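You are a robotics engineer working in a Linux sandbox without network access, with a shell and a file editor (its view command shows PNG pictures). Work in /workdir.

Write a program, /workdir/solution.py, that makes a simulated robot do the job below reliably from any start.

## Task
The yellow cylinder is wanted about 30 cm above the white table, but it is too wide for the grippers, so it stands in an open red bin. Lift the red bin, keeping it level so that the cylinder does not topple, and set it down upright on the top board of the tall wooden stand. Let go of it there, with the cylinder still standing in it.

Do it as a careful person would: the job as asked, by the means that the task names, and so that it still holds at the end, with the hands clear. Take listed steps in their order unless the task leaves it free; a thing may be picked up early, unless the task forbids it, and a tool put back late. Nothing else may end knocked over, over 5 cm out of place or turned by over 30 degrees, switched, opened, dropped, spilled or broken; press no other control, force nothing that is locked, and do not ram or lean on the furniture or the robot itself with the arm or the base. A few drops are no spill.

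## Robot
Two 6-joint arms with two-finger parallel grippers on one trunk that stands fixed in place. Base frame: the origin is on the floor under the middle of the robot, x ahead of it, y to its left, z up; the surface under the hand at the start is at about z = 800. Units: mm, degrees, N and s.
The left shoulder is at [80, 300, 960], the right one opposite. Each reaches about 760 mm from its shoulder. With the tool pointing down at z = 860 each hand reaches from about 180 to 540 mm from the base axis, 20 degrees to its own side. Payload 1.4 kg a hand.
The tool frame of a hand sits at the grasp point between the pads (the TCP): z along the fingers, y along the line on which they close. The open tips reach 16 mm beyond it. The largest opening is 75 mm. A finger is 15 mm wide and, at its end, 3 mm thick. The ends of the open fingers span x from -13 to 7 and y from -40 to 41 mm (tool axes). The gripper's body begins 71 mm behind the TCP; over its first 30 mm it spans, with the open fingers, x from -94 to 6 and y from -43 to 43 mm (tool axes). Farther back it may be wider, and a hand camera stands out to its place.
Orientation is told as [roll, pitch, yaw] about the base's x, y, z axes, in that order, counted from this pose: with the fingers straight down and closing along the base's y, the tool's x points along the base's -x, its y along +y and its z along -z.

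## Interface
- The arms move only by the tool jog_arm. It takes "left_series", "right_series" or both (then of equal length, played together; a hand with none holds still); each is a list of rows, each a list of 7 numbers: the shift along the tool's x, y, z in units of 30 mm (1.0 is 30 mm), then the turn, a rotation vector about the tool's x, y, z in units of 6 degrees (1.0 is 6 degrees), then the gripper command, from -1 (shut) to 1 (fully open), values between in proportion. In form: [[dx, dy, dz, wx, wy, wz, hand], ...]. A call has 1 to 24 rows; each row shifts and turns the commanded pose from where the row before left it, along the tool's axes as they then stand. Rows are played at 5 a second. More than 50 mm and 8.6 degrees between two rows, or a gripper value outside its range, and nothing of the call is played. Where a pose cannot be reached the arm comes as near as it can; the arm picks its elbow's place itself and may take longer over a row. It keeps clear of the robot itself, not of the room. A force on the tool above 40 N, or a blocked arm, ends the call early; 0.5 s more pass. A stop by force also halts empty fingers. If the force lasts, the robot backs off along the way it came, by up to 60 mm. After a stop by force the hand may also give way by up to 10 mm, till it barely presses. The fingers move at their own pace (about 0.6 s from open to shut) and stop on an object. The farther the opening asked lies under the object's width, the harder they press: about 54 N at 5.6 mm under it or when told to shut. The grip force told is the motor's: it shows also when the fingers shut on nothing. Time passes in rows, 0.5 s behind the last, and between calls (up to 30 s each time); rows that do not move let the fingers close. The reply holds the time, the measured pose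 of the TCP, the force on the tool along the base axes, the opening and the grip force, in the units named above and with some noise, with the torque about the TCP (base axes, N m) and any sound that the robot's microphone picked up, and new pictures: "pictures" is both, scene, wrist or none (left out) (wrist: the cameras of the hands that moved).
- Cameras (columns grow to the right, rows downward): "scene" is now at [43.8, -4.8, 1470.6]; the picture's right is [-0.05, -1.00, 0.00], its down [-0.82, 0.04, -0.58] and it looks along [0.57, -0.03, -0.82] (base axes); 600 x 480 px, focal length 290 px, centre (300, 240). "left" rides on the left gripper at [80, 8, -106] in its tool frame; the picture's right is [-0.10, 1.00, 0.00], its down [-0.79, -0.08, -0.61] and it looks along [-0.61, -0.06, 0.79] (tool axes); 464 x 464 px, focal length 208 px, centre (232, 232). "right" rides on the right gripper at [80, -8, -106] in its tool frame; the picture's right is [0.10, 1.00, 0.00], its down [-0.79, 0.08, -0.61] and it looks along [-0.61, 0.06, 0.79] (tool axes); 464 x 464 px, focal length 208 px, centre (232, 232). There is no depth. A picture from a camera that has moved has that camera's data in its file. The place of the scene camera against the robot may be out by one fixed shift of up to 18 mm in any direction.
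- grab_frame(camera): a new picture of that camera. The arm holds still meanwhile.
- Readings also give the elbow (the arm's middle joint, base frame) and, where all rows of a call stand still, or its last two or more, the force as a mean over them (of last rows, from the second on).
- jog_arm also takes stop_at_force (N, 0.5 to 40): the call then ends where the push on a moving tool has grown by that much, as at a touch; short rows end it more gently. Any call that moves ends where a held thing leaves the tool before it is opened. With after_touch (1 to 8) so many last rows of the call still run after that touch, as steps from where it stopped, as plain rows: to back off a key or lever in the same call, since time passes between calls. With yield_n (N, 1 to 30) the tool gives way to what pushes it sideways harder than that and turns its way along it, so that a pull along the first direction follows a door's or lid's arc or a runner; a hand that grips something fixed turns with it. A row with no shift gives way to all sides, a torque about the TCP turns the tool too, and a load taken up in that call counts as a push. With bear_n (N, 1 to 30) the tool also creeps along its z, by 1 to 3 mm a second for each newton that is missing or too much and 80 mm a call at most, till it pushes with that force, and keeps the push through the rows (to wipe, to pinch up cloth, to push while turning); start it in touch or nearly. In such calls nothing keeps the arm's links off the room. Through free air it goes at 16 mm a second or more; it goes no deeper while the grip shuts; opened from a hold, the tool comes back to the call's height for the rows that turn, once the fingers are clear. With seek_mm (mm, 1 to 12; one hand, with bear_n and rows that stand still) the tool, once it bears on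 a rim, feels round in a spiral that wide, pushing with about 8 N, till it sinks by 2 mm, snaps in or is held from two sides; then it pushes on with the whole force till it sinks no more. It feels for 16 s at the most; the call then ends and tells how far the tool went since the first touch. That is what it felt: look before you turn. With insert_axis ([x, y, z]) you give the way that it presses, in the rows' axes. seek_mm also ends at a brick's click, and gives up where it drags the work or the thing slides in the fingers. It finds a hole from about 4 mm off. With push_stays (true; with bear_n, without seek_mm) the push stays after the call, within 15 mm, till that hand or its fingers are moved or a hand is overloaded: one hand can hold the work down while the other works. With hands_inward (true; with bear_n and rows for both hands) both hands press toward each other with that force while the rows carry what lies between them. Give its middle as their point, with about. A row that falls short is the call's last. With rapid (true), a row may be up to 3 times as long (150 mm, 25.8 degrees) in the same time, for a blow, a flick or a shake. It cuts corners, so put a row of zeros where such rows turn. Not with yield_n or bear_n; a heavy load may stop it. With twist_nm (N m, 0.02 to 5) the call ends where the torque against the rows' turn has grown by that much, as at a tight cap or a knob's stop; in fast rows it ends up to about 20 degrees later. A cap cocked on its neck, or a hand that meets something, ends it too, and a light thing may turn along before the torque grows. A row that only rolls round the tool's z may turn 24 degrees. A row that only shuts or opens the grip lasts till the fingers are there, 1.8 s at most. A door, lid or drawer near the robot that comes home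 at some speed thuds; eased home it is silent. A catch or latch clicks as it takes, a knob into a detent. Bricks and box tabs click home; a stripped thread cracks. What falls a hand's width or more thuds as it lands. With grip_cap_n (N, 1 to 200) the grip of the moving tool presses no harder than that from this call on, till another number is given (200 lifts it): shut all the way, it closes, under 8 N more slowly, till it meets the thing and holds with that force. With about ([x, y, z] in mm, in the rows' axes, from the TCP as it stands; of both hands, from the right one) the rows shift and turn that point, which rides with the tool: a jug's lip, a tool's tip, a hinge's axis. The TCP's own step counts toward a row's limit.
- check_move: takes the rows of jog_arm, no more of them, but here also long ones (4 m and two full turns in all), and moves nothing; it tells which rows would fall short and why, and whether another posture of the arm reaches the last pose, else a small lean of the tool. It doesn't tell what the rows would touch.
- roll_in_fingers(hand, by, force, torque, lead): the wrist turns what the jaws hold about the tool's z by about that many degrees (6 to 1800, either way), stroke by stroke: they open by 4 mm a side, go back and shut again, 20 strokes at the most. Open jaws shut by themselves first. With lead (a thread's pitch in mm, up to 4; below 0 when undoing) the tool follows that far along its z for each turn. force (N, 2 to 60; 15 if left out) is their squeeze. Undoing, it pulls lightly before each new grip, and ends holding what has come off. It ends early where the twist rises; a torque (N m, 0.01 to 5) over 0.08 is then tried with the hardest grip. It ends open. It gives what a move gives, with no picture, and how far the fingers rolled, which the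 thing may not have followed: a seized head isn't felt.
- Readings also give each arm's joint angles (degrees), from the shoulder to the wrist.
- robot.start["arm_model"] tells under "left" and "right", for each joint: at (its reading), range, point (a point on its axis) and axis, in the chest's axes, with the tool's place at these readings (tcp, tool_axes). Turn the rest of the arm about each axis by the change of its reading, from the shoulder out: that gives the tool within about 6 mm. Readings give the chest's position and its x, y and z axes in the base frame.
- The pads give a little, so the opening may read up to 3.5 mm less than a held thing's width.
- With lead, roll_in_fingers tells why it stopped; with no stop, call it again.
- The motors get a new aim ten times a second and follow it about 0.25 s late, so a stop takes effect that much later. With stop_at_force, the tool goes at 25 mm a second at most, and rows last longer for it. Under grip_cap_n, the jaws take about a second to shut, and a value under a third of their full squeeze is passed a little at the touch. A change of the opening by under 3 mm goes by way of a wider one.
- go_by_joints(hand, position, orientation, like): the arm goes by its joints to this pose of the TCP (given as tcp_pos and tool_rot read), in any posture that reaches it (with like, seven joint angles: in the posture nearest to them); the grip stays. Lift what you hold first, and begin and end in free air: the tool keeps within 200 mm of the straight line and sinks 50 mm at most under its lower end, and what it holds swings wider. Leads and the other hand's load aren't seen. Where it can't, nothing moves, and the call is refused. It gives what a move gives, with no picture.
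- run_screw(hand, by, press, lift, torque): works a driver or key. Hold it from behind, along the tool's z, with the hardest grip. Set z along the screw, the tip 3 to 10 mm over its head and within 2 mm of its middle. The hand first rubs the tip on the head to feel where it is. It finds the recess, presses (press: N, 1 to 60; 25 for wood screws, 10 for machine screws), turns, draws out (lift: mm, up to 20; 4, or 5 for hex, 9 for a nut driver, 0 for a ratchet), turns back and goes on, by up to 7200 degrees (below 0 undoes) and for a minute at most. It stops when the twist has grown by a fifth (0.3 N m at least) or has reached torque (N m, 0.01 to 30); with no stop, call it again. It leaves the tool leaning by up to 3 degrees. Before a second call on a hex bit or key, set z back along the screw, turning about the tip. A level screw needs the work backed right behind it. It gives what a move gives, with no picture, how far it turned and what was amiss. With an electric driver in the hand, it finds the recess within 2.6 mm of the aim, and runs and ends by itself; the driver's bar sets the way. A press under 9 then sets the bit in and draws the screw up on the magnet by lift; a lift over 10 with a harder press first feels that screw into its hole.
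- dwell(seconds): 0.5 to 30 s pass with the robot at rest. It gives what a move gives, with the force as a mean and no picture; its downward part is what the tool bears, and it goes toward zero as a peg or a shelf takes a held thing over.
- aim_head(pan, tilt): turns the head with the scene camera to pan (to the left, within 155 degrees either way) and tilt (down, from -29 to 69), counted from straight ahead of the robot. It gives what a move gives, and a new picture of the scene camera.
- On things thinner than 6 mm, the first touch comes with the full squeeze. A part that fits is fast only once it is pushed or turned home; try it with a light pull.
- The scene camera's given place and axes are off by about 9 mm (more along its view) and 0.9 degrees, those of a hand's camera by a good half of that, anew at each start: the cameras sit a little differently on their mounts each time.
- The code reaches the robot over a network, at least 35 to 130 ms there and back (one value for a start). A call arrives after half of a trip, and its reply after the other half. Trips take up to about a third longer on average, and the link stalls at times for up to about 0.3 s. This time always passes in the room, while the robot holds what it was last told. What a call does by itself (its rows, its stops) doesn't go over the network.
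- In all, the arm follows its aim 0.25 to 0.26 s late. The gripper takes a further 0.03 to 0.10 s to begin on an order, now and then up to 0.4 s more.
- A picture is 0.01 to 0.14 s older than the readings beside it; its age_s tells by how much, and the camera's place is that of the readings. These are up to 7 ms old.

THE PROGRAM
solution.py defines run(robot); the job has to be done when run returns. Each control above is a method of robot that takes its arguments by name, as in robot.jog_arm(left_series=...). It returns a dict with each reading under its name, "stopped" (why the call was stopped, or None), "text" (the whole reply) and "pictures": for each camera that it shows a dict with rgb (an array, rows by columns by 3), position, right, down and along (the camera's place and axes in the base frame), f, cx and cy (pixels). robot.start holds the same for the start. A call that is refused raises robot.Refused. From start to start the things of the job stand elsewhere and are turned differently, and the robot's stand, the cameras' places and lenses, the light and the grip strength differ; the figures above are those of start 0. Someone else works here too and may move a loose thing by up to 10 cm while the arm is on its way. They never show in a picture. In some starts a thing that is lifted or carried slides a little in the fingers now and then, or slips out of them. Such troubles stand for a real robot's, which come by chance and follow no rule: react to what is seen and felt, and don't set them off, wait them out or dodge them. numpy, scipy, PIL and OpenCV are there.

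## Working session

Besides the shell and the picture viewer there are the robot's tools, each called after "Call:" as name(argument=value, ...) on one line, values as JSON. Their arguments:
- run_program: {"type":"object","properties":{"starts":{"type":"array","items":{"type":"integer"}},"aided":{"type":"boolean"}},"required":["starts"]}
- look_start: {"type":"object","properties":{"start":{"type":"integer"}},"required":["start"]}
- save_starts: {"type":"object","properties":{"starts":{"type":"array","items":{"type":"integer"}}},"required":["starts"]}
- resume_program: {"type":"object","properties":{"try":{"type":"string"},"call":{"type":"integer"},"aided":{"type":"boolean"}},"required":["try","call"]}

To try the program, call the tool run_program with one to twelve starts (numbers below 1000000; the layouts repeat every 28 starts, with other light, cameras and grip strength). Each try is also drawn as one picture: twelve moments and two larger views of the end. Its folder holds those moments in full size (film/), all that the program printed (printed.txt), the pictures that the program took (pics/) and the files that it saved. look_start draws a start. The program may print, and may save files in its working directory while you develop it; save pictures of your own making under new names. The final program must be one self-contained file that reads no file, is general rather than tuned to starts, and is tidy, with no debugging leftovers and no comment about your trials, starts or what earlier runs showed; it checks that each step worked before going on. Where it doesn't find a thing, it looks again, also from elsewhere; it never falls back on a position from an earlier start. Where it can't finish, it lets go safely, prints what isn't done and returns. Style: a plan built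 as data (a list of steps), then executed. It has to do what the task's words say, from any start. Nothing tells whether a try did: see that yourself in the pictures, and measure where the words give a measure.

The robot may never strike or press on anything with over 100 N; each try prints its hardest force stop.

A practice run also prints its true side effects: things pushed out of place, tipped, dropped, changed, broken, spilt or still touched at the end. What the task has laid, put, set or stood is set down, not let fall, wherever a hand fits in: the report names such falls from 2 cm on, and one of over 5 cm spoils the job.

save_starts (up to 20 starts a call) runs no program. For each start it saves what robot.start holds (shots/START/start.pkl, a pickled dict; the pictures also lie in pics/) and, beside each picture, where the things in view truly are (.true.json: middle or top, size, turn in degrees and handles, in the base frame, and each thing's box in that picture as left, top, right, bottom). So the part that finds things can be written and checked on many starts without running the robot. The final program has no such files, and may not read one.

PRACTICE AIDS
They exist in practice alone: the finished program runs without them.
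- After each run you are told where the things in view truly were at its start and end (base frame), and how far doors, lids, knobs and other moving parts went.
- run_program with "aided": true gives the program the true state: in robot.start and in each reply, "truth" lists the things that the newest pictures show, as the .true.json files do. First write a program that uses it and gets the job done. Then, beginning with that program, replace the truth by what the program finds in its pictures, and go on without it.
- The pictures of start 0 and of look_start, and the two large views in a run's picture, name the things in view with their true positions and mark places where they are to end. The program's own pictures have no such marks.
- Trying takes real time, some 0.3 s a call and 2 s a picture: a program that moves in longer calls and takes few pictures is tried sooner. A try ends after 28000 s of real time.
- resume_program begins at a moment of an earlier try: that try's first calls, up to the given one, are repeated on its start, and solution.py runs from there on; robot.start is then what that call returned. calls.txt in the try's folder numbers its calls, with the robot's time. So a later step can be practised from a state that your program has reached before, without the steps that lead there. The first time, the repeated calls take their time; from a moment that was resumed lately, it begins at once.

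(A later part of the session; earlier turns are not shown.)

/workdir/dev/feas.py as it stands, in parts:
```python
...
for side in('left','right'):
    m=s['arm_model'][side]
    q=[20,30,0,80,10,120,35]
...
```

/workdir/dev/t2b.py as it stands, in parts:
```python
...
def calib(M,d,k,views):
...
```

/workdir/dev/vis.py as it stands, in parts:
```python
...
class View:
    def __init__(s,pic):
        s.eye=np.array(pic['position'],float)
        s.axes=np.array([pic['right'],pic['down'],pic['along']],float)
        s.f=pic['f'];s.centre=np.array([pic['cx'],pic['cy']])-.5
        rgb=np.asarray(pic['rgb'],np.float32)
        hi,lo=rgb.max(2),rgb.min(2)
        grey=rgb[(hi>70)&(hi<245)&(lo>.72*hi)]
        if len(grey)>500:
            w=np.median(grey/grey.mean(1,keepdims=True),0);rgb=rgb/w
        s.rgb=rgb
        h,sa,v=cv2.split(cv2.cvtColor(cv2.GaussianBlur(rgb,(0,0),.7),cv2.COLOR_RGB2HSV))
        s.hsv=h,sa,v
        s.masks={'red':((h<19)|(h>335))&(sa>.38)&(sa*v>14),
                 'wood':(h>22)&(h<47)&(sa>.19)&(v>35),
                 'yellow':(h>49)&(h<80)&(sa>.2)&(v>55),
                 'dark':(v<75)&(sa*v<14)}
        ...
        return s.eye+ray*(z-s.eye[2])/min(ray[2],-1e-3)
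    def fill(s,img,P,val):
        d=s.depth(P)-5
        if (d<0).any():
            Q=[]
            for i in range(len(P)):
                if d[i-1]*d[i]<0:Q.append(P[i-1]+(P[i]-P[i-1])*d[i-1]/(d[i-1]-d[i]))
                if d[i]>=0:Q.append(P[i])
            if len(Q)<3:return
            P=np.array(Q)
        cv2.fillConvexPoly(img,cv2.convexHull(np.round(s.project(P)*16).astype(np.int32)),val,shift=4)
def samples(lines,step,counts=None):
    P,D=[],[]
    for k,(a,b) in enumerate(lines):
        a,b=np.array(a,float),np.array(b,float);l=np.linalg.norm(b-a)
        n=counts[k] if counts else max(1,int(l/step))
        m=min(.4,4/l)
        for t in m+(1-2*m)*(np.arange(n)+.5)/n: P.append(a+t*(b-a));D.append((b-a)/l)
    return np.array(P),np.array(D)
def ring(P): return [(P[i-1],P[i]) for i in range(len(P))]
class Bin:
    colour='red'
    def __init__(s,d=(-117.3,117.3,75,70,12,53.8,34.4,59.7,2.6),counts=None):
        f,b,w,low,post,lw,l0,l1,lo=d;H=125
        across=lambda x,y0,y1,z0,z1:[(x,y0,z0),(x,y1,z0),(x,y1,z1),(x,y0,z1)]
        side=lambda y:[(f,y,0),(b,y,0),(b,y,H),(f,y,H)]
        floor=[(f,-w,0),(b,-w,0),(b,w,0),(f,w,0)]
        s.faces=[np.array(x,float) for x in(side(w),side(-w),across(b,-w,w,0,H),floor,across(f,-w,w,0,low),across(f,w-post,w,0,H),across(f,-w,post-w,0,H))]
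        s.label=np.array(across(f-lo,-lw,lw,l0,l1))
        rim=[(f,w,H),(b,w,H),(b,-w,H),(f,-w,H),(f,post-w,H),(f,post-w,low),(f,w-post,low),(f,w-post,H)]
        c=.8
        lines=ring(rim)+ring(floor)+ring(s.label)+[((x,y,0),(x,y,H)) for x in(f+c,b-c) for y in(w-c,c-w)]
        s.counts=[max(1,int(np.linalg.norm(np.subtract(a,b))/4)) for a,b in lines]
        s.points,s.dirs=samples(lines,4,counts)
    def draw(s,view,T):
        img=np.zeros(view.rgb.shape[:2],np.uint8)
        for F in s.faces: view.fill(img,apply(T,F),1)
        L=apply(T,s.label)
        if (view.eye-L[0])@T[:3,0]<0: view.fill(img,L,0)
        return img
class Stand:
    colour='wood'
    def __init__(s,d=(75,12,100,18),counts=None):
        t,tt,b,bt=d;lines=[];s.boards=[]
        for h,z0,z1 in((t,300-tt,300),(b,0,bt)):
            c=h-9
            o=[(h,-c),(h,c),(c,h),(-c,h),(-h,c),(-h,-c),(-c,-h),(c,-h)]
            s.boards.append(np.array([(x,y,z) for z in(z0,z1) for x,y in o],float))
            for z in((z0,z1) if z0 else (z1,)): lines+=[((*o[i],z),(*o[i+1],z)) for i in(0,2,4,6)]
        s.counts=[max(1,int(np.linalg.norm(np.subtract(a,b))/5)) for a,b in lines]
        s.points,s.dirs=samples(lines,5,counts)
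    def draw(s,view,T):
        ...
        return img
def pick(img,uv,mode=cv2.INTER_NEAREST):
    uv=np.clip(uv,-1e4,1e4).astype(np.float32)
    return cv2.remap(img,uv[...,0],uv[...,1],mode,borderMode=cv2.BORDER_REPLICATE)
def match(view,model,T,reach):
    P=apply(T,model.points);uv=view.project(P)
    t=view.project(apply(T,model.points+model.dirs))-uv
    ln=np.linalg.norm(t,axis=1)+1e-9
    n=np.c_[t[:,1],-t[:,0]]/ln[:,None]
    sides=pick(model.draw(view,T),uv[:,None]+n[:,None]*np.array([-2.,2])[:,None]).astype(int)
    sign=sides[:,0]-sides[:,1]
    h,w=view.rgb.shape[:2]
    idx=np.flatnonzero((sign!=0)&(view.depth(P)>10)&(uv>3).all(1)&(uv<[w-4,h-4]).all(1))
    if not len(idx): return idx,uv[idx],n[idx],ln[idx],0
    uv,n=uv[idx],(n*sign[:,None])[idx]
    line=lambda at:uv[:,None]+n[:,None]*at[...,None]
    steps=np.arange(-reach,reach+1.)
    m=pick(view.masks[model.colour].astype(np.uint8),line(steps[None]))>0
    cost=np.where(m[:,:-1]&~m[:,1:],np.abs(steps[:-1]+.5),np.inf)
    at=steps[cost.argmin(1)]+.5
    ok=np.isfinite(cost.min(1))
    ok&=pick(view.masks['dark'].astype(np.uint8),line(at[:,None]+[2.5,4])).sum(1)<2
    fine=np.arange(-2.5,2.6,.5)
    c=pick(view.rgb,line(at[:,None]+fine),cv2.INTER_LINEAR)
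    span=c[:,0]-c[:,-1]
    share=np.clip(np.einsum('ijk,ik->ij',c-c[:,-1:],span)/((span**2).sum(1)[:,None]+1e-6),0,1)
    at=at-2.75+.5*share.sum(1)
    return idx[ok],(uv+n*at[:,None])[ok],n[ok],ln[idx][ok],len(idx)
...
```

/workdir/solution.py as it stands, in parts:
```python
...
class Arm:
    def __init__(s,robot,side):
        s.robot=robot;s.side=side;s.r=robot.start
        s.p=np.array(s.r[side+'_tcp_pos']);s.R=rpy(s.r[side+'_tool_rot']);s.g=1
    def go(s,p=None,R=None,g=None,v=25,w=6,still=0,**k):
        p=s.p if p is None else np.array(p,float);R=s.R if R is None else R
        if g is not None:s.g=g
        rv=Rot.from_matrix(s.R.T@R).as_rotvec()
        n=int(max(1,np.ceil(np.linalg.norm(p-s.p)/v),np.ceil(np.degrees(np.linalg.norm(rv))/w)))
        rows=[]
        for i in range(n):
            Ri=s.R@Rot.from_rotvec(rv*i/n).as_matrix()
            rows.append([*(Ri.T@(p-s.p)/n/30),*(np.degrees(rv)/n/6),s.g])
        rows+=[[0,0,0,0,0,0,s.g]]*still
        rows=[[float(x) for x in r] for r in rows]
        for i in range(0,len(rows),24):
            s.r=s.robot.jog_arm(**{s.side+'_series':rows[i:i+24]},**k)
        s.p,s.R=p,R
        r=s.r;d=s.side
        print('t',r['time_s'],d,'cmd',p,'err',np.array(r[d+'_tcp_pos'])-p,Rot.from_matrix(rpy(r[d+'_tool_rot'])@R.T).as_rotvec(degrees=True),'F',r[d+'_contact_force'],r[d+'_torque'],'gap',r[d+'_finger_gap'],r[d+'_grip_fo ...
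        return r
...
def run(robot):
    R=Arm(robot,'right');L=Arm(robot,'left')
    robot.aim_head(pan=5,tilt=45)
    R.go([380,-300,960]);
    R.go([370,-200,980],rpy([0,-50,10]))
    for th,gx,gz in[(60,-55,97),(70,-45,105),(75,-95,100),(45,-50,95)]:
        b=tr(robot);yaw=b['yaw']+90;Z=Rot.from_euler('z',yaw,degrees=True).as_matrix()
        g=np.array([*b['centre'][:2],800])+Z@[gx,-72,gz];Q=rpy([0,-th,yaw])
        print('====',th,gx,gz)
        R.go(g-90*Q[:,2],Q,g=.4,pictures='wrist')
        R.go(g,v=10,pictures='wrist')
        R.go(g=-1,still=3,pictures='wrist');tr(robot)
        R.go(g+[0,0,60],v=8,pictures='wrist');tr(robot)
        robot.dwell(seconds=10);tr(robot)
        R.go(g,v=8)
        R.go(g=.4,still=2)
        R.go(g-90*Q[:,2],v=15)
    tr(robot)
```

View /workdir/pics/a.png

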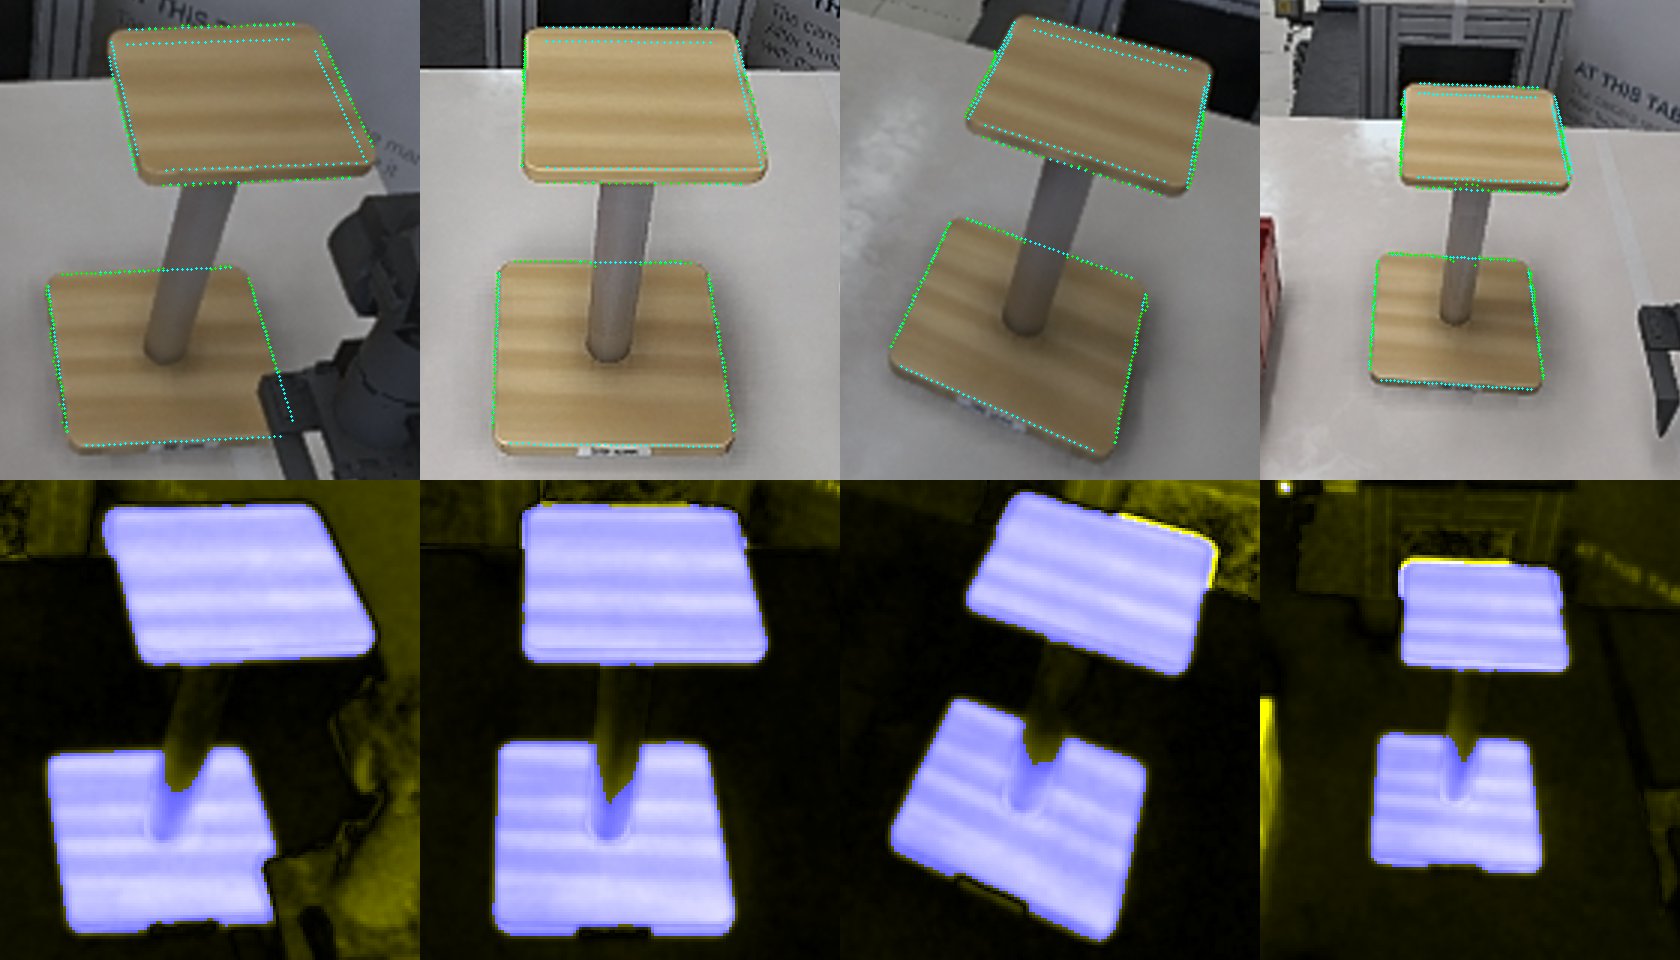

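```bash
cd /workdir; python - <<'E'
s=open('dev/vis.py').read()
a=s.index("    def fill(s,img");b=s.index("def samples")
s=s[:a]+'''    def rays(s,uv): return np.concatenate([(uv-s.centre)/s.f,np.ones_like(uv[...,:1])],-1)@s.axes
    def hits(s,T,boxes,uv):
        o=(s.eye-T[:3,3])@T[:3,:3];d=s.rays(uv)@T[:3,:3]+1e-12
        hit=np.zeros(uv.shape[:-1],bool)
        for lo,hi in boxes:
            a,b=(lo-o)/d,(hi-o)/d
            near,far=np.minimum(a,b).max(-1),np.maximum(a,b).min(-1)
            hit|=(near<=far)&(far>0)
        return hit
'''+s[b:]
a=s.index("class Bin");b=s.index("def pick")
s=s[:a]+'''class Bin:
    colour='red';mix=np.eye(3)
    def __init__(s,d=(117.3,75,53.8,34.4,59.7,2.6),counts=None):
        b,w,lw,l0,l1,lo=d;H=125;f=-b;low=70;post=12
        s.boxes=np.array([[(f,w-3,0),(b,w,H)],[(f,-w,0),(b,3-w,H)],[(b-3,-w,0),(b,w,H)],[(f,-w,0),(b,w,4)],[(f,-w,0),(f+3,w,low)],[(f,w-post,0),(f+3,w,H)],[(f,-w,0),(f+3,post-w,H)]])
        s.label=np.array([[(f-lo,-lw,l0),(f-lo+.01,lw,l1)]])
        floor=[(f,-w,0),(b,-w,0),(b,w,0),(f,w,0)]
        rim=[(f,w,H),(b,w,H),(b,-w,H),(f,-w,H),(f,post-w,H),(f,post-w,low),(f,w-post,low),(f,w-post,H)]
        lines=ring(rim)+ring(floor)+ring([(f-lo,-lw,l0),(f-lo,lw,l0),(f-lo,lw,l1),(f-lo,-lw,l1)])+[((x,y,0),(x,y,H)) for x in(f,b) for y in(w,-w)]
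        s.counts=[max(1,int(np.linalg.norm(np.subtract(a,b))/4)) for a,b in lines]
        s.points,s.dirs=samples(lines,4,counts)
    def covers(s,view,T,uv):
        c=view.hits(T,s.boxes,uv)
        if (view.eye-T[:3,3])@T[:3,0]<s.label[0,0,0]: c&=~view.hits(T,s.label,uv)
        return c
    def draw(s,view,T):
        h,w=view.rgb.shape[:2]
        return cv2.resize(s.covers(view,T,np.dstack(np.meshgrid(np.arange(1.5,w,4),np.arange(1.5,h,4)))).astype(np.uint8),(w,h),interpolation=0)
class Stand(Bin):
    colour='wood';mix=np.array([[1.],[0],[-1]])
    def __init__(s,d=(75,12,100,18),counts=None):
        t,tt,b,bt=d;lines=[];s.boxes=[]
        for h,z0,z1 in((t,300-tt,300),(b,0,bt)):
            c=h-9
            o=[(h,-c),(h,c),(c,h),(-c,h),(-h,c),(-h,-c),(-c,-h),(c,-h)]
            s.boxes.append(np.array([(-h,-h,z0),(h,h,z1)]))
            for z in(z0,z1): lines+=[((*o[i],z),(*o[i+1],z)) for i in(0,2,4,6)]
        s.counts=[max(1,int(np.linalg.norm(np.subtract(a,b))/5)) for a,b in lines]
        s.points,s.dirs=samples(lines,5,counts)
    def covers(s,view,T,uv): return view.hits(T,s.boxes,uv)
'''+s[b:]
s=s.replace("sides=pick(model.draw(view,T),uv[:,None]+n[:,None]*np.array([-2.,2])[:,None]).astype(int)","sides=model.covers(view,T,uv[:,None]+n[:,None]*np.array([-.2,.2])[:,None]).astype(int)")
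s=s.replace("cv2.INTER_LINEAR)\n","cv2.INTER_LINEAR)@model.mix\n").replace("(sa>.19)&(v>35)","(sa>.22)&(v>35)")
open('dev/vis.py','w').write(s)
s=open('dev/t2b.py').read()
s=s.replace("S,Ts=","calib(Bin,(117.3,75,53.8,34.4,59.7,2.6),1,views)\nS,Ts=")
open('dev/t2b.py','w').write(s)
E
python dev/t2b.py
```

```text
[116.2  74.3  53.5  36.1  60.9   4.6] [0.3 0.2 0.2 0.3 0.3 0.3] [0.76, 0.86, 0.52, 0.54, 0.78, 0.97, 0.77, 0.59, 0.49, 0.37, 0.87, 0.49, 0.92, 0.51, 0.79, 0.9, 0.46, 0.79, 0.68, 0.77, 0.34, 0.85, 0.92, 0.74, 0.86, 0.81, 0.49, 0.59, 0.79, 0.57, 0.67, 0.64, 0.81, 0.93, 0.78, 0.38, 0.46, 0.39, 0.85, 0.38, 0.78, 0.53, 0.54, 0.35, 0.66, 0.58, 0.67, 0.6, 0.59, 0.76, 0.64, 0.71, 0.63]
[ 76.    9.4 101.6  11.8] [0.3 0.7 0.4 1. ] [0.83, 0.87, 0.79, 0.72, 0.75, 0.65, 0.83, 0.84, 0.83, 0.8, 0.75, 0.75, 0.69, 0.8, 0.86, 0.81, 0.85, 0.83, 0.81, 0.86, 0.78, 0.69, 0.68, 0.74, 0.74, 0.59, 0.92, 0.92, 0.83, 0.89, 0.8, 0.81, 0.74, 0.65, 0.83, 0.88, 0.83, 0.77, 0.74, 0.82]
[[ 32.9  37.1  38.8]
 [ 22.1  35.2  40.8]
 [ 63.8  99.5 128.7]] [[ 36.4  40.1 222.3]
 [ 28.4  38.9  44.5]
 [124.7 207.4 232.4]]
[6.1 5.8 0.5 0.1 0.  0.1] [10.8 10.5  8.4  0.1  0.2  0.6]
[ 1.4 -2.4  7.6  0.1  0.5  0.1] [11.4  9.1  9.6  0.4  0.3  0.6]
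[ 4.7  8.1 -7.1  0.  -0.5 -0. ] [4.5 5.9 5.2 0.4 0.3 0.3]
```

```bash
cd /workdir; cat > dev/core.py <<'E'
"""Lift the red bin by a side wall, keep it level, and set it on the top board of the stand.

Units are mm and degrees. A pose is a 4 x 4 matrix in the base frame. The frames of the bin and
of the stand sit under their middles; the bin's x runs from its low front wall to its back wall.
"""
from collections import namedtuple
from itertools import product

import cv2
import numpy as np
from scipy.spatial.transform import Rotation

TABLE_Z = 800.0
STAND_HEIGHT = 300.0
CLUTTER_Z = TABLE_Z + 145  # hands travel above whatever else stands on the table
UP = np.array([0.0, 0.0, 1.0])
SIDES = ("left", "right")
AJAR, SHUT = 0.15, -1.0
STANDOFF = 100.0
HOVER = 32.0


class StepFailed(Exception):
    """A step's check shows that it did not do its part."""


# ---------------------------------------------------------------- poses

def pose(position=(0, 0, 0), turn=(0, 0, 0)):
    matrix = np.eye(4)
    matrix[:3, :3] = Rotation.from_rotvec(turn, degrees=True).as_matrix()
    matrix[:3, 3] = position
    return matrix


FINGERS_DOWN = pose(turn=(0, 180, 0))
inverse = np.linalg.inv


def length(vectors):
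    return np.linalg.norm(vectors, axis=-1)


def place(frame, points):
    """Points of a frame (or of a stack of frames) in the outer frame."""
    return points @ np.swapaxes(frame[..., :3, :3], -1, -2) + frame[..., None, :3, 3]


def rotvec(matrix):
    return Rotation.from_matrix(matrix[:3, :3]).as_rotvec(degrees=True)


def nudged(frame, change):
    """The frame shifted by change[:3] and turned on the spot by change[3:], in base axes."""
    result = pose(frame[:3, 3] + change[:3], change[3:])
    result[:3, :3] = result[:3, :3] @ frame[:3, :3]
    return result


def change(first, second):
    """The nudge that takes the first frame to the second."""
    return np.r_[second[:3, 3] - first[:3, 3], rotvec(second[:3, :3] @ first[:3, :3].T)]


def raised(frame, height):
    return pose(height * UP) @ frame


def tilt_of(frame):
    return np.degrees(np.arccos(np.clip(frame[2, 2], -1, 1)))


def spot_of(frame):
    """x, y, z and yaw."""
    return np.r_[frame[:3, 3], np.degrees(np.arctan2(frame[1, 0], frame[0, 0]))]


def level(spots):
    """Level frames at the given x, y, z and yaw."""
    spots = np.asarray(spots, float)
    frames = np.tile(np.eye(4), spots.shape[:-1] + (1, 1))
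    yaw = np.radians(spots[..., 3])
    frames[..., 0, 0] = frames[..., 1, 1] = np.cos(yaw)
    frames[..., 1, 0], frames[..., 0, 1] = np.sin(yaw), -np.sin(yaw)
    frames[..., :3, 3] = spots[..., :3]
    return frames


def on_table(frame):
    x, y, _, yaw = spot_of(frame)
    return level([x, y, TABLE_Z, yaw])


# ---------------------------------------------------------------- shapes

class Shape:
    """A thing of one colour, made of boxes (low corner, high corner), with points on its edges.

    contrast mixes a pixel's colour into the values that tell the thing from its surroundings.
    label is a patch of another colour that faces -x.
    """

    def __init__(self, colour, contrast, boxes, loops, label=None):
        self.colour = colour
        self.contrast = np.array(contrast, float)
        self.boxes = np.array(boxes, float)
        self.label = None if label is None else np.array([label], float)
        points, directions = [], []
        for loop in loops:
            corners = np.array(loop, float)
            ends = np.roll(corners, -1, axis=0) if len(corners) > 2 else corners[1:]
            for start, end in zip(corners, ends):
                direction = (end - start) / length(end - start)
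                for distance in np.arange(8, length(end - start) - 7, 4):
                    points.append(start + distance * direction)
                    directions.append(direction)
        self.points, self.directions = np.array(points), np.array(directions)


def rectangle(x, y, z):
    return [(-x, y, z), (x, y, z), (x, -y, z), (-x, -y, z)]


def bin_shape():
    x, y, rim, sill, post, wall = 117.0, 74.6, 125.0, 70.0, 63.0, 3.0
    label_x, label_y, label_low, label_high = -120.3, 53.7, 35.2, 60.2
    boxes = [[(-x, y - wall, 0), (x, y, rim)], [(-x, -y, 0), (x, wall - y, rim)],
             [(x - wall, -y, 0), (x, y, rim)], [(-x, -y, 0), (wall - x, y, sill)],
             [(-x, post, 0), (wall - x, y, rim)], [(-x, -y, 0), (wall - x, -post, rim)],
             [(-x, -y, 0), (x, y, wall)]]
    notch = [(-x, -post, rim), (-x, -post, sill), (-x, post, sill), (-x, post, rim)]
    label = [(label_x, -label_y, label_low), (label_x, label_y, label_low),
             (label_x, label_y, label_high), (label_x, -label_y, label_high)]
    uprights = list(zip(rectangle(x, y, 0), rectangle(x, y, rim)))
    loops = [rectangle(x, y, 0), rectangle(x, y, rim) + notch, label] + uprights
    return Shape("red", np.eye(3), boxes, loops, (label[0], label[2]))


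def stand_shape():
    boards = [(75, STAND_HEIGHT - 11, STAND_HEIGHT), (100, 0, 14)]
    boxes = [[(-half, -half, low), (half, half, high)] for half, low, high in boards]
    loops = [rectangle(half, half, z) for half, *heights in boards for z in heights]
    return Shape("wood", [[1], [0], [-1]], boxes, loops)


BIN, STAND = bin_shape(), stand_shape()
BIN_BULK = [[(-120, -77, 0), (118, 77, 125)], [(-50, -50, 0), (50, 50, 196)]]
STAND_BULK = [[(-85, -85, 283), (85, 85, 300)], [(-22, -22, 0), (22, 22, 290)],
              [(-100, -100, 0), (100, 100, 16)]]
BIN_HULL = np.array([(x, y, z) for x, y, z in product((-117, -58, 0, 58, 117), (-75, 0, 75), (0, 62, 125))
                     if abs(x) == 117 or y], float)


# ---------------------------------------------------------------- seeing

def sample(image, pixels, mode=cv2.INTER_NEAREST):
    pixels = np.clip(pixels, -1e4, 1e4).astype(np.float32)
    return cv2.remap(image, pixels[..., 0], pixels[..., 1], mode, borderMode=cv2.BORDER_REPLICATE)


class View:
    """One picture with its camera. screens are spheres (centres, radii) that may hide things."""

    def __init__(self, picture, screens=None):
        self.eye = np.array(picture["position"], float)
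        self.axes = np.array([picture["right"], picture["down"], picture["along"]], float)
        self.focal = picture["f"]
        self.centre = np.array([picture["cx"], picture["cy"]]) - 0.5
        self.screens = screens
        rgb = np.asarray(picture["rgb"], np.float32)
        self.size = np.array(rgb.shape[1::-1])
        high, low = rgb.max(2), rgb.min(2)
        greys = rgb[(high > 70) & (high < 245) & (low > 0.72 * high)]
        if len(greys) > 500:
            rgb = rgb / np.median(greys / greys.mean(1, keepdims=True), axis=0)
        self.rgb = rgb
        hue, sat, val = cv2.split(cv2.cvtColor(cv2.GaussianBlur(rgb, (0, 0), 0.7), cv2.COLOR_RGB2HSV))
        masks = {"red": ((hue < 19) | (hue > 335)) & (sat > 0.38) & (sat * val > 14),
                 "wood": (hue > 22) & (hue < 47) & (sat > 0.22) & (val > 35),
                 "yellow": (hue > 49) & (hue < 85) & (sat > 0.2) & (val > 55),
                 "other": (hue > 90) & (hue < 320) & (sat > 0.45) & (val > 45),
                 "dark": (val < 75) & (sat * val < 14)}
        self.masks = {name: mask.astype(np.uint8) for name, mask in masks.items()}

    def project(self, points):
        local = (points - self.eye) @ self.axes.T
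        return self.centre + self.focal * local[..., :2] / np.maximum(local[..., 2:], 1.0)

    def rays(self, pixels):
        flat = (pixels - self.centre) / self.focal
        return flat @ self.axes[:2] + self.axes[2]

    def at_height(self, pixel, z):
        ray = self.rays(pixel)
        return self.eye + ray * (z - self.eye[2]) / min(ray[2], -1e-3)

    def shows(self, points):
        """Which points lie in the picture and behind no screen."""
        pixels, sight = self.project(points), points - self.eye
        shown = (sight @ self.axes[2] > 10) & ((pixels > 3) & (pixels < self.size - 4)).all(1)
        if self.screens is not None:
            centres, radii = self.screens
            share = np.clip(sight @ (centres - self.eye).T / length(sight)[:, None] ** 2, 0, 1)
            shown &= (length(self.eye + share[..., None] * sight[:, None] - centres) > radii).all(1)
        return shown

    def hits(self, frame, boxes, pixels):
        eye = (self.eye - frame[:3, 3]) @ frame[:3, :3]
        rays = self.rays(pixels) @ frame[:3, :3] + 1e-12
        hit = np.zeros(pixels.shape[:-1], bool)
        for low, high in boxes:
            a, b = (low - eye) / rays, (high - eye) / rays
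            enter, leave = np.minimum(a, b).max(-1), np.maximum(a, b).min(-1)
            hit |= (enter <= leave) & (leave > 0)
        return hit

    def covered(self, shape, frame, pixels):
        """Which pixels would have the shape's colour if it stood at this pose."""
        hit = self.hits(frame, shape.boxes, pixels)
        if shape.label is not None and (self.eye - frame[:3, 3]) @ frame[:3, 0] < shape.label[0, 0, 0]:
            hit &= ~self.hits(frame, shape.label, pixels)
        return hit

    def outline(self, shape, frame):
        """The shape's points on its outline: the points, pixels, outward normals and weights."""
        points = place(frame, shape.points)
        pixels = self.project(points)
        along = self.project(place(frame, shape.points + shape.directions)) - pixels
        normals = along[:, ::-1] * [1, -1] / (length(along)[:, None] + 1e-9)
        sides = self.covered(shape, frame, pixels[:, None] + normals[:, None] * [[-0.2], [0.2]])
        outward = sides[:, 0].astype(int) - sides[:, 1]
        keep = (outward != 0) & self.shows(points)
        weights = np.minimum(1, 2 * length(along))
        return shape.points[keep], pixels[keep], (normals * outward[:, None])[keep], weights[keep]

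    def edges(self, shape, pixels, normals, reach):
        """The nearest ends of the shape's colour along the normals, and which were found."""
        def across(offsets):
            return pixels[:, None] + normals[:, None] * offsets[..., None]

        steps = np.arange(-reach, reach + 1.0)
        inside = sample(self.masks[shape.colour], across(steps[None])) > 0
        distance = np.where(inside[:, :-1] & ~inside[:, 1:], np.abs(steps[:-1] + 0.5), np.inf)
        offset = steps[distance.argmin(1), None] + 0.5
        against_hand = sample(self.masks["dark"], across(offset + [2.5, 4])).all(1)
        profile = sample(self.rgb, across(offset + np.arange(-2.5, 2.6, 0.5)), cv2.INTER_LINEAR)
        profile = (profile - profile[:, -1:]) @ shape.contrast
        share = (profile * profile[:, :1]).sum(2) / (length(profile[:, :1]) ** 2 + 1e-6)
        offset = offset - 2.75 + 0.5 * np.clip(share, 0, 1).sum(1, keepdims=True)
        return pixels + normals * offset, np.isfinite(distance.min(1)) & ~against_hand

    def fit(self, shape, guess, spread, reach):
        """Pull the shape's outline onto the picture's edges; spread is the guess's uncertainty.

        Returns the pose and the share of the outline that lies on an edge there.
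        """
        frame, stiffness = guess, np.array(spread, float) ** -2
        for window in np.round(np.geomspace(reach, 2.6, 10)):
            points, pixels, normals, weights = self.outline(shape, frame)
            if len(points) < 20:
                return guess, 0.0
            edges, found = self.edges(shape, pixels, normals, window)

            def misses(trial):
                return ((self.project(place(trial, points)) - edges) * normals).sum(1)

            for _ in range(3):
                miss = misses(frame)
                slopes = np.array([misses(nudged(frame, 0.01 * axis)) - miss for axis in np.eye(6)]) / 0.01
                trust = found * weights / (window / 1.5 * (1 + (3 * miss / window) ** 2)) ** 2
                pull = stiffness * change(frame, guess) - slopes @ (trust * miss)
                frame = nudged(frame, np.linalg.solve((slopes * trust) @ slopes.T + np.diag(stiffness), pull))
        return frame, np.average(found & (np.abs(misses(frame)) < 1.8), weights=weights)

    def overlap(self, shape, frame):
        """How well the shape's area agrees with its colour in the picture, from 0 to 1."""
        pixels = np.dstack(np.meshgrid(*(np.arange(1.0, n, 4) for n in self.size)))
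        drawn = self.covered(shape, frame, pixels)
        seen = (self.masks[shape.colour][1::4, 1::4] & cv2.dilate(drawn.astype(np.uint8), np.ones((7, 7)))) > 0
        excused = drawn & ~seen & ((self.masks["dark"] | self.masks["yellow"])[1::4, 1::4] > 0)
        return (drawn & seen).sum() / max(1, (drawn | seen).sum() - 0.8 * excused.sum())

    def best_fit(self, shape, guesses, spread, reach):
        """The best pose from several guesses and its score from 0 to 1."""
        fits = sorted((self.fit(shape, guess, spread, reach) for guess in guesses), key=lambda fit: -fit[1])
        scored = [(frame, share * self.overlap(shape, frame)) for frame, share in fits[:5]]
        return max(scored, key=lambda fit: fit[1], default=(None, 0.0))

    def blobs(self, colour, height, area):
        """Where patches of this colour lie within reach, taken to be at this height over the table."""
        mask = cv2.morphologyEx(self.masks[colour], cv2.MORPH_CLOSE, np.ones((5, 5)))
        stats = cv2.connectedComponentsWithStats(mask)[2][1:]
        points = [self.at_height(row[:2] + row[2:4] / 2, TABLE_Z + height) for row in stats if row[4] > area]
        return [point[:2] for point in points if 180 < point[0] < 900 and abs(point[1]) < 800]

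    def search(self, shape, height, yaws):
        """Find a shape that stands anywhere on the table; None if it isn't seen."""
        guesses = [level([x, y, TABLE_Z, yaw]) for x, y in self.blobs(shape.colour, height, 200) for yaw in yaws]
        frame, score = self.best_fit(shape, guesses, (100, 100, 8, 0.7, 0.7, 40), 22)
        return frame if score > 0.3 else None

    def find_bin(self):
        return self.search(BIN, 65, range(0, 360, 30))

    def find_stand(self):
        return self.search(STAND, STAND_HEIGHT, (-30, 0, 30))

    def cylinder_stands(self, bin_pose):
        """Whether yellow is seen from the bin's rim up to near the height of the upright cylinder."""
        feet = np.array(list(product(range(-70, 71, 10), range(-30, 31, 10), [0])), float)
        towards = (self.eye - bin_pose[:3, 3]) @ bin_pose[:3, :3] * [1, 1, 0]
        towards /= length(towards)
        flank = np.array([40 * (np.cos(a) * towards + np.sin(a) * np.cross(UP, towards)) + z * UP
                          for a in np.linspace(-1, 1, 5) for z in np.linspace(100, 168, 8)])
        yellow = sample(self.masks["yellow"], self.project(place(bin_pose, feet[:, None] + flank)))
        return yellow.mean(1).max() > 0.85


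# ---------------------------------------------------------------- arm model

SHOULDER_OFFSET, UPPER_ARM, FOREARM, WRIST_LINK, ELBOW_CRANK = 20.0, 264.0, 252.2, 74.0, 13.76
WRIST_IN_TOOL = np.array([-44.3, 0.0, -166.0])
JOINT_LOW = np.array([-145, -88, ELBOW_CRANK, -88, -88, -118])
JOINT_HIGH = np.array([145, 118, 175, 88, 88, 118])
JOINT_SAG = np.array([0, 3.0, 3.0, 8.0, 30.0, 30.0]) / 1000  # degrees per mm of the bin's lever
HAND_SPHERES = np.array([(-44, 0, -122, 38), (80, 0, -112, 22), (40, 0, -108, 14)]
                        + [(x, sign * y, z, radius) for sign in (1, -1) for x, y, z, radius in
                           ((-72, 28, -82, 28), (-18, 28, -82, 28), (-25, 34, -38, 24), (-3, 30, 2, 14))], float)
ARM_RADII = np.r_[[48.0] * 8, 36.0, HAND_SPHERES[:, 3]]


class Chain:
    """Kinematics of one arm. Joints: swivel, shoulder, elbow, wrist pitch, wrist yaw, roll."""

    def __init__(self, base):
        self.base = base

    def forward(self, joints):
        """The tool's pose, and a point and the axis of each joint."""
        swivel, shoulder, elbow, pitch, yaw, roll = np.moveaxis(np.radians(joints)[..., None], -2, 0)
        out = np.cos(swivel) * [1, 0, 0] + np.sin(swivel) * [0, 1, 0]
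        across = np.cross(UP, out)

        def leaning(angle):
            return out * np.sin(angle) + UP * np.cos(angle)

        link = leaning(shoulder + elbow + pitch)
        at_shoulder = self.base + SHOULDER_OFFSET * out
        at_elbow = at_shoulder + UPPER_ARM * leaning(shoulder)
        at_pitch = at_elbow + FOREARM * leaning(shoulder + elbow - np.radians(ELBOW_CRANK))
        at_wrist = at_pitch + WRIST_LINK * link
        hinge = np.cross(link, across)
        z = link * np.cos(yaw) + across * np.sin(yaw)
        x = -hinge * np.cos(roll) + np.cross(hinge, z) * np.sin(roll)
        tool = np.tile(np.eye(4), z.shape[:-1] + (1, 1))
        tool[..., :3, :3] = np.stack([x, np.cross(z, x), z], -1)
        tool[..., :3, 3] = at_wrist - tool[..., :3, :3] @ WRIST_IN_TOOL
        points = np.stack(np.broadcast_arrays(self.base, at_shoulder, at_elbow, at_pitch, at_wrist, at_wrist), -2)
        axes = np.stack(np.broadcast_arrays(UP, across, across, across, hinge, z), -2)
        return tool, points, axes

    def solve(self, tool):
        """The joints for a pose of the tool. Out of reach, the elbow comes out past its range."""
        wrist = tool[..., :3, 3] + tool[..., :3, :3] @ WRIST_IN_TOOL - self.base
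        x, z = tool[..., :3, 0], tool[..., :3, 2]
        swivel = np.arctan2(wrist[..., 1], wrist[..., 0])
        out = np.stack([np.cos(swivel), np.sin(swivel), 0 * swivel], -1)
        across = np.cross(UP, out)
        lean = np.arctan2((z * out).sum(-1), z[..., 2]) % (2 * np.pi)
        radius = length(wrist[..., :2]) - SHOULDER_OFFSET - WRIST_LINK * np.sin(lean)
        height = wrist[..., 2] - WRIST_LINK * np.cos(lean)
        cosine = (radius ** 2 + height ** 2 - UPPER_ARM ** 2 - FOREARM ** 2) / (2 * UPPER_ARM * FOREARM)
        bend = np.arccos(np.clip(cosine, -1, 1)) - np.maximum(cosine - 1, 0)
        shoulder = np.arctan2(radius, height) - np.arctan2(FOREARM * np.sin(bend), UPPER_ARM + FOREARM * np.cos(bend))
        elbow = bend + np.radians(ELBOW_CRANK)
        unrolled = out * np.cos(lean)[..., None] - UP * np.sin(lean)[..., None]
        roll = np.arctan2((np.cross(unrolled, x) * z).sum(-1), (unrolled * x).sum(-1))
        yaw = np.arcsin(np.clip((z * across).sum(-1), -1, 1))
        return np.degrees(np.stack([swivel, shoulder, elbow, lean - shoulder - elbow, yaw, roll], -1))

    def spheres(self, joints):
        """Centres of the spheres of ARM_RADII that enclose the arm."""
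        tool, points, axes = self.forward(joints)
        shoulder, elbow, pitch, wrist = (points[..., i, :] for i in (1, 2, 3, 4))
        links = [(shoulder + elbow) / 2] + [elbow + (pitch - elbow) * t for t in np.linspace(0, 1, 6)]
        links += [wrist, wrist + 40 * axes[..., 4, :]]
        return np.concatenate([np.stack(links, -2), place(tool, HAND_SPHERES[:, :3])], -2)

    def lift_for(self, tool, weight_at):
        """The nudge of the command that makes up for the joints' give under the bin's weight."""
        _, points, axes = self.forward(self.solve(tool))
        turns = axes * (JOINT_SAG * np.cross(axes, weight_at - points)[:, 2])[:, None]
        return np.r_[np.cross(np.radians(turns), tool[:3, 3] - points).sum(0), turns.sum(0)]


def joint_room(joints):
    """Degrees from the nearest end of any joint's range."""
    return np.minimum(joints - JOINT_LOW, JOINT_HIGH - joints).min(-1)


# ---------------------------------------------------------------- path planning

TRUNK = [(np.eye(4), [[(-120, -400, 850), (168, 400, 884)], [(-30, -30, 850), (30, 30, 1550)]])]
ROOM = [(np.eye(4), [[(190, -1500, 0), (1500, 1500, TABLE_Z)], [(-900, -1500, 0), (1500, -590, 2000)]])]


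def clearance(centres, radii, obstacles):
    """Each sphere's distance from the nearest of the obstacles (pose, boxes)."""
    nearest = np.inf
    for frame, boxes in obstacles:
        local = (centres - frame[:3, 3]) @ frame[:3, :3]
        for low, high in np.array(boxes, float):
            outside = np.abs(local - (low + high) / 2) - (high - low) / 2
            nearest = np.minimum(nearest, length(np.maximum(outside, 0)) + np.minimum(outside.max(-1), 0))
    return nearest - radii


def shortfall(value, wanted):
    return (np.maximum(wanted - value, 0) / wanted) ** 2


def best_path(start, goal, spread, cost):
    """The cheapest chain of straight legs over three free waypoints, as closely spaced points."""
    blend = np.array([np.interp(np.linspace(0, 4, 33), range(5), row) for row in np.eye(5)]).T
    random = np.random.default_rng(0)
    best = mean = np.linspace(start, goal, 5)
    scatter = np.outer([0, 1, 1, 1, 0], spread)
    for _ in range(24):
        trials = np.concatenate([[best], mean + scatter * random.standard_normal((99, 5, len(start)))])
        elite = trials[np.argsort(cost(blend @ trials))[:12]]
        scatter = 0.5 * scatter + 0.5 * np.sqrt(((elite - mean) ** 2).mean(0))
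        best, mean = elite[0], elite.mean(0)
    return blend @ best


def travel_cost(centres, penalty):
    """The way that the spheres go along each path, counted dearer where they have a penalty."""
    steps = length(np.diff(centres, axis=-3))
    return (steps * (1 + penalty[..., 1:, :] + penalty[..., :-1, :])).sum(-2).mean(-1)


def require_clear(room):
    """A path may be tight only where its ends are."""
    if room.min() < min(room[0].min(), room[-1].min(), 10) - 8:
        raise StepFailed("there is no clear way")


# ---------------------------------------------------------------- the robot

class Arm:
    """One arm with its commanded pose. rig.reading is always the robot's latest reply."""

    def __init__(self, rig, side):
        self.rig, self.side = rig, side
        swivel, shoulder = rig.reading["arm_model"][side]["point"][:2]
        self.chain = Chain(np.r_[swivel[:2], shoulder[2]] + rig.reading["chest position"])
        self.aim = self.tool
        self.fingers = 1.0

    @property
    def tool(self):
        turn = Rotation.from_euler("xyz", self.rig.reading[self.side + "_tool_rot"], degrees=True)
        return pose(self.rig.reading[self.side + "_tcp_pos"], turn.as_rotvec(degrees=True)) @ FINGERS_DOWN

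    @property
    def opening(self):
        return self.rig.reading[self.side + "_finger_gap"]

    def spheres(self):
        return self.chain.spheres(self.chain.solve(self.tool))

    def rows(self, poses, pace):
        """Rows that lead the command through the poses at pace mm a row, easing in and out."""
        poses = [self.aim] + list(poses)
        legs = [change(a, b) for a, b in zip(poses, poses[1:])]
        marks = np.cumsum([0] + [max(length(leg[:3]), 5 * length(leg[3:]), 1e-6) for leg in legs])
        count = int(np.ceil(marks[-1] / pace)) + 2
        speeds = np.minimum(np.minimum(np.arange(count), np.arange(count)[::-1]) + 1, 3)
        rows, last = [], self.aim
        for at in np.interp(np.cumsum(speeds) / speeds.sum() * marks[-1], marks, range(len(marks))):
            index = min(int(at), len(legs) - 1)
            now = nudged(poses[index], (at - index) * legs[index])
            step = inverse(last) @ now
            rows.append(np.r_[step[:3, 3] / 30, rotvec(step) / 6, self.fingers].tolist())
            last = now
        return rows

    def play(self, rows):
        for first in range(0, len(rows), 24):
            self.rig.reading = self.rig.robot.jog_arm(**{self.side + "_series": rows[first:first + 24]})
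            if self.rig.reading["stopped"]:
                self.aim = self.tool
                raise StepFailed(f"the {self.side} arm stopped: {self.rig.reading['stopped']}")

    def move(self, poses, pace):
        self.play(self.rows(poses, pace))
        self.aim = poses[-1]

    def set_fingers(self, command):
        ramp = np.r_[np.linspace(self.fingers, command, 7)[1:], [command] * 3]
        self.fingers = command
        self.play([[0.0] * 6 + [float(value)] for value in ramp])

    def travel(self, goal, obstacles):
        """Take the empty hand to a pose, round the obstacles and over the things on the table."""
        def cost(joints):
            centres = self.chain.spheres(joints)
            low = shortfall(centres[..., 2] - ARM_RADII - CLUTTER_Z, 20) * (centres[..., 0] > 230)
            return travel_cost(centres, 300 * shortfall(clearance(centres, ARM_RADII, obstacles), 45) + 2 * low)

        path = best_path(self.chain.solve(self.tool), self.chain.solve(goal), [14] * 6,
                         lambda joints: cost(joints) + 100 * shortfall(joint_room(joints), 6).sum(-1))
        require_clear(clearance(self.chain.spheres(path), ARM_RADII, obstacles))
        self.move(self.chain.forward(path[1:])[0], 30)


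class Rig:
    """The robot's arms and cameras."""

    def __init__(self, robot):
        self.robot, self.reading = robot, robot.start
        self.arms = {side: Arm(self, side) for side in SIDES}

    def scene(self, reply=None):
        reply = reply or self.robot.grab_frame(camera="scene")
        centres = np.concatenate([arm.spheres() for arm in self.arms.values()])
        return View(reply["pictures"]["scene"], (centres, np.tile(ARM_RADII, 2)))

    def turn_head(self, pan, tilt):
        self.reading = self.robot.aim_head(pan=float(pan), tilt=float(min(tilt, 65)))
        return self.scene(self.reading)

    def face(self, points):
        """Turn the head to the middle of the points."""
        sights = np.array(points) - self.robot.start["pictures"]["scene"]["position"]
        x, y, z = (sights / length(sights)[:, None]).mean(0)
        return self.turn_head(np.degrees(np.arctan2(y, x)), np.degrees(np.arctan2(-z, np.hypot(x, y))))

    def wrist(self, arm):
        return View(self.robot.grab_frame(camera=arm.side)["pictures"][arm.side])


# ---------------------------------------------------------------- grips

Grip = namedtuple("Grip", "cost side hold turn")


def wall_hold(wall, pitch):
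    """The tool in the bin's frame: astride a side wall, leaning from upright towards the bin's back."""
    return pose((-60, 73 * wall, 100), (0, -pitch, 0)) @ FINGERS_DOWN


def backed_off(tool):
    return tool @ pose((0, 0, -STANDOFF))


def best_grip(arms, source, target, obstacles):
    """The hand, hold and turn of the bin that leave most room on the way from source to target."""
    turns = np.arange(-45, 46, 5.0)
    ends = level([np.r_[target, spot_of(source)[3] + turn] for turn in turns])
    grips = []
    for side, wall, pitch in product(SIDES, (1, -1), range(50, 81, 3)):
        hold, chain = wall_hold(wall, pitch), arms[side].chain
        holds = np.stack(np.broadcast_arrays(source @ hold, ends @ hold))
        joints = chain.solve(np.concatenate([holds, raised(holds, HOVER), backed_off(holds)]))
        room = joint_room(joints).min(0)
        bend = joints[..., 2].min(0) - ELBOW_CRANK
        space = clearance(chain.spheres(joints), ARM_RADII, obstacles).min((0, 2))
        cost = (12 * shortfall(room, 20) + 20 * shortfall(bend, 50) + 12 * shortfall(space + 15, 45)
                + ((pitch - 56) / 14) ** 2 + (turns / 22) ** 2)
        grips += [Grip(cost[i], side, hold, turns[i]) for i in np.flatnonzero((room > 5) & (bend > 22) & (space > -12))]
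    return min(grips, key=lambda grip: grip.cost, default=None)


# ---------------------------------------------------------------- the job

HEAD_SWEEP = [(0, 50), (30, 48), (-30, 48), (0, 30)]
PARK_JOINTS = {"left": (60, -25, 115, 75, 0, 0), "right": (-25, -25, 115, 75, 0, 0)}


class Job:
    """What is known about the things, and the steps of the plan."""

    def __init__(self, robot):
        self.rig = Rig(robot)
        self.bin = self.stand = None  # poses as the scene camera sees them
        self.others = []  # other things on the table, as obstacles
        self.arm = self.grip = None
        self.hold = None  # the tool in the bin's frame, as the hand's camera sees it
        self.drift = np.zeros(6)  # from where the held bin was sent to where it is seen
        self.misreading = np.zeros(6)  # from where the readings put it to where it is seen
        self.sent = None  # where it was last sent, drift taken off
        self.end_yaw = 0.0

    def obstacles(self, with_bin=True):
        things = [(on_table(self.stand), STAND_BULK)] + self.others
        return TRUNK + ROOM + things + [(self.bin, BIN_BULK)] * with_bin

    def board(self):
        return place(self.stand, STAND_HEIGHT * UP[None])[0]

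    def goal(self):
        return level(np.r_[self.board(), self.end_yaw])

    # -- looking

    def note(self, view):
        """Take the places of the things from a view of the table; False if it lacks one."""
        bin_pose, stand = view.find_bin(), view.find_stand()
        self.bin = self.bin if bin_pose is None else bin_pose
        self.stand = self.stand if stand is None else stand
        self.others = [(level([x, y, TABLE_Z, 0]), [[(-35, -35, 0), (35, 35, CLUTTER_Z - TABLE_Z)]])
                       for x, y in view.blobs("other", 60, 40)] or self.others
        return bin_pose is not None and stand is not None

    def see_hold(self, guesses, spread):
        """The tool in the bin's frame from the hand's camera; guesses are of the same kind."""
        tool = self.arm.tool
        frame, score = self.rig.wrist(self.arm).best_fit(BIN, [tool @ inverse(hold) for hold in guesses], spread, 40)
        if score < 0.25:
            raise StepFailed("the hand's camera does not show the bin where it should be")
        return inverse(frame) @ tool

    def watch_load(self):
        """Check that the bin is still held, and measure how it hangs and where the stand is."""
        if self.arm.opening < 1:
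            raise StepFailed("the bin is not in the fingers")
        self.hold = self.see_hold([self.hold], (8, 8, 8, 4, 4, 4))
        view = self.rig.scene()
        read = self.arm.tool @ inverse(self.hold)
        self.bin = nudged(read, self.misreading)
        seen, score = view.best_fit(BIN, [self.bin, read, raised(read, -20)], (15, 15, 15, 3, 3, 3), 16)
        if score > 0.3:
            self.bin, self.misreading = seen, change(read, seen)
        self.drift = change(self.sent @ inverse(self.hold), self.bin)

    # -- moving the held bin

    def send(self, bin_poses, loads, pace):
        """Lead the bin through the poses; loads are the shares of its weight that the arm bears."""
        commands = []
        for bin_pose, load in zip(bin_poses, loads):
            target = nudged(bin_pose, -self.drift)
            self.sent = target @ self.hold
            commands.append(nudged(self.sent, load * self.arm.chain.lift_for(self.sent, target[:3, 3])))
        self.arm.move(commands, pace)

    def steady(self, target, within):
        """Correct the held bin until it is seen level and near the target."""
        for _ in range(4):
            if length(change(self.bin, target)[:3]) < within and tilt_of(self.bin) < 2:
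                return
            self.send([target], [1], 8)
            self.watch_load()
        if length(change(self.bin, target)[:3]) > 2.5 * within or tilt_of(self.bin) > 7:
            raise StepFailed("the bin does not come level and into place")

    # -- steps

    def survey(self):
        found = self.bin is None and self.note(self.rig.scene(self.rig.robot.start))
        if not found and not any(self.note(self.rig.turn_head(*angles)) for angles in HEAD_SWEEP):
            raise StepFailed("the bin and the stand are not both seen")
        self.note(self.rig.face([self.bin[:3, 3], self.board() + 100 * UP]))

    def choose_grip(self):
        self.grip = best_grip(self.rig.arms, on_table(self.bin), self.board(), self.obstacles(with_bin=False))
        if self.grip is None:
            raise StepFailed("no hand reaches both the bin and the stand")
        self.arm = self.rig.arms[self.grip.side]
        self.end_yaw = spot_of(self.bin)[3] + self.grip.turn

    def park(self, arm):
        goal = arm.chain.forward(np.array(PARK_JOINTS[arm.side], float))[0]
        if length(change(arm.tool, goal)[:3]) > 25:
            arm.travel(goal, self.obstacles())

    def park_free_hand(self):
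        self.park(next(arm for arm in self.rig.arms.values() if arm is not self.arm))

    def approach(self):
        self.arm.fingers = AJAR
        self.arm.travel(backed_off(on_table(self.bin) @ self.grip.hold), self.obstacles())
        before = self.bin
        self.note(self.rig.scene())
        moved = change(before, self.bin)
        if length(moved[:2]) > 20 or abs(moved[5]) > 8:
            raise StepFailed("the bin has been moved")

    def align(self, wanted, within):
        """Bring the open hand to a pose in the bin's frame, guided by its camera."""
        for _ in range(4):
            error = change(self.hold, wanted)
            if length(error[:3]) < within and length(error[3:]) < within / 2:
                return
            self.arm.move([self.arm.aim @ inverse(self.hold) @ wanted], 12)
            self.hold = self.see_hold([wanted], (10, 10, 10, 3, 3, 3))
        if length(change(self.hold, wanted)[:3]) > 2.5 * within:
            raise StepFailed("the hand does not come into line with the bin's wall")

    def straddle_wall(self):
        guess = inverse(on_table(self.bin)) @ self.arm.tool
        shifts = [(0, 0, 0), (0, 25, 0), (0, -25, 0), (0, 0, 20), (0, 0, -20)]
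        self.hold = self.see_hold([pose(shift) @ guess for shift in shifts], (25, 25, 25, 5, 5, 5))
        self.align(backed_off(self.grip.hold), 8)
        self.align(self.grip.hold, 3.5)

    def close_fingers(self):
        self.arm.set_fingers(SHUT)
        if not 1 < self.arm.opening < 16:
            raise StepFailed("the fingers did not close on the wall")
        self.sent = self.arm.aim
        self.misreading = change(self.arm.tool @ inverse(self.hold), self.bin)
        self.watch_load()

    def lift_off(self):
        start = level(spot_of(self.bin))
        self.send([start, raised(start, HOVER)], [1, 1], 8)
        self.watch_load()
        self.steady(raised(start, HOVER), 16)

    def carry(self):
        obstacles, chain = self.obstacles(with_bin=False), self.arm.chain
        radii = np.r_[ARM_RADII, np.zeros(len(BIN_HULL))]

        def bodies(spots):
            joints = chain.solve(level(spots) @ self.hold)
            return joints, np.concatenate([chain.spheres(joints), place(level(spots), BIN_HULL)], -2)

        def cost(spots):
            joints, centres = bodies(spots)
            strain = shortfall(joint_room(joints), 15) + shortfall(joints[..., 2] - ELBOW_CRANK, 40)
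            return travel_cost(centres, 300 * shortfall(clearance(centres, radii, obstacles), 45)) + 300 * strain.sum(-1)

        path = best_path(spot_of(self.bin), spot_of(raised(self.goal(), HOVER)), (50, 50, 70, 6), cost)
        require_clear(clearance(bodies(path)[1], radii, obstacles))
        way = np.cumsum(length(np.diff(path[:, :3], axis=0)))
        stages = np.ceil(way / way[-1] * np.ceil(way[-1] / 130) - 1e-9)
        for stage in np.unique(stages):
            poses = level(path[1:][stages == stage])
            self.send(poses, [1] * len(poses), 16)
            self.watch_load()
        self.steady(raised(self.goal(), HOVER), 9)

    def set_down(self):
        self.send([self.goal(), self.goal()], [1, 0], 5)
        self.watch_load()
        for _ in range(3):
            before = self.arm.tool
            self.arm.move([raised(before, -3)], 5)
            if before[2, 3] - self.arm.tool[2, 3] < 3:
                return
        raise StepFailed("the board does not take the bin's weight")

    def let_go(self):
        self.arm.set_fingers(AJAR)
        self.arm.move([raised(backed_off(self.arm.aim), 8)], 10)

    def clear_away(self):
        self.park(self.arm)

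    def check_result(self):
        view = self.rig.scene()
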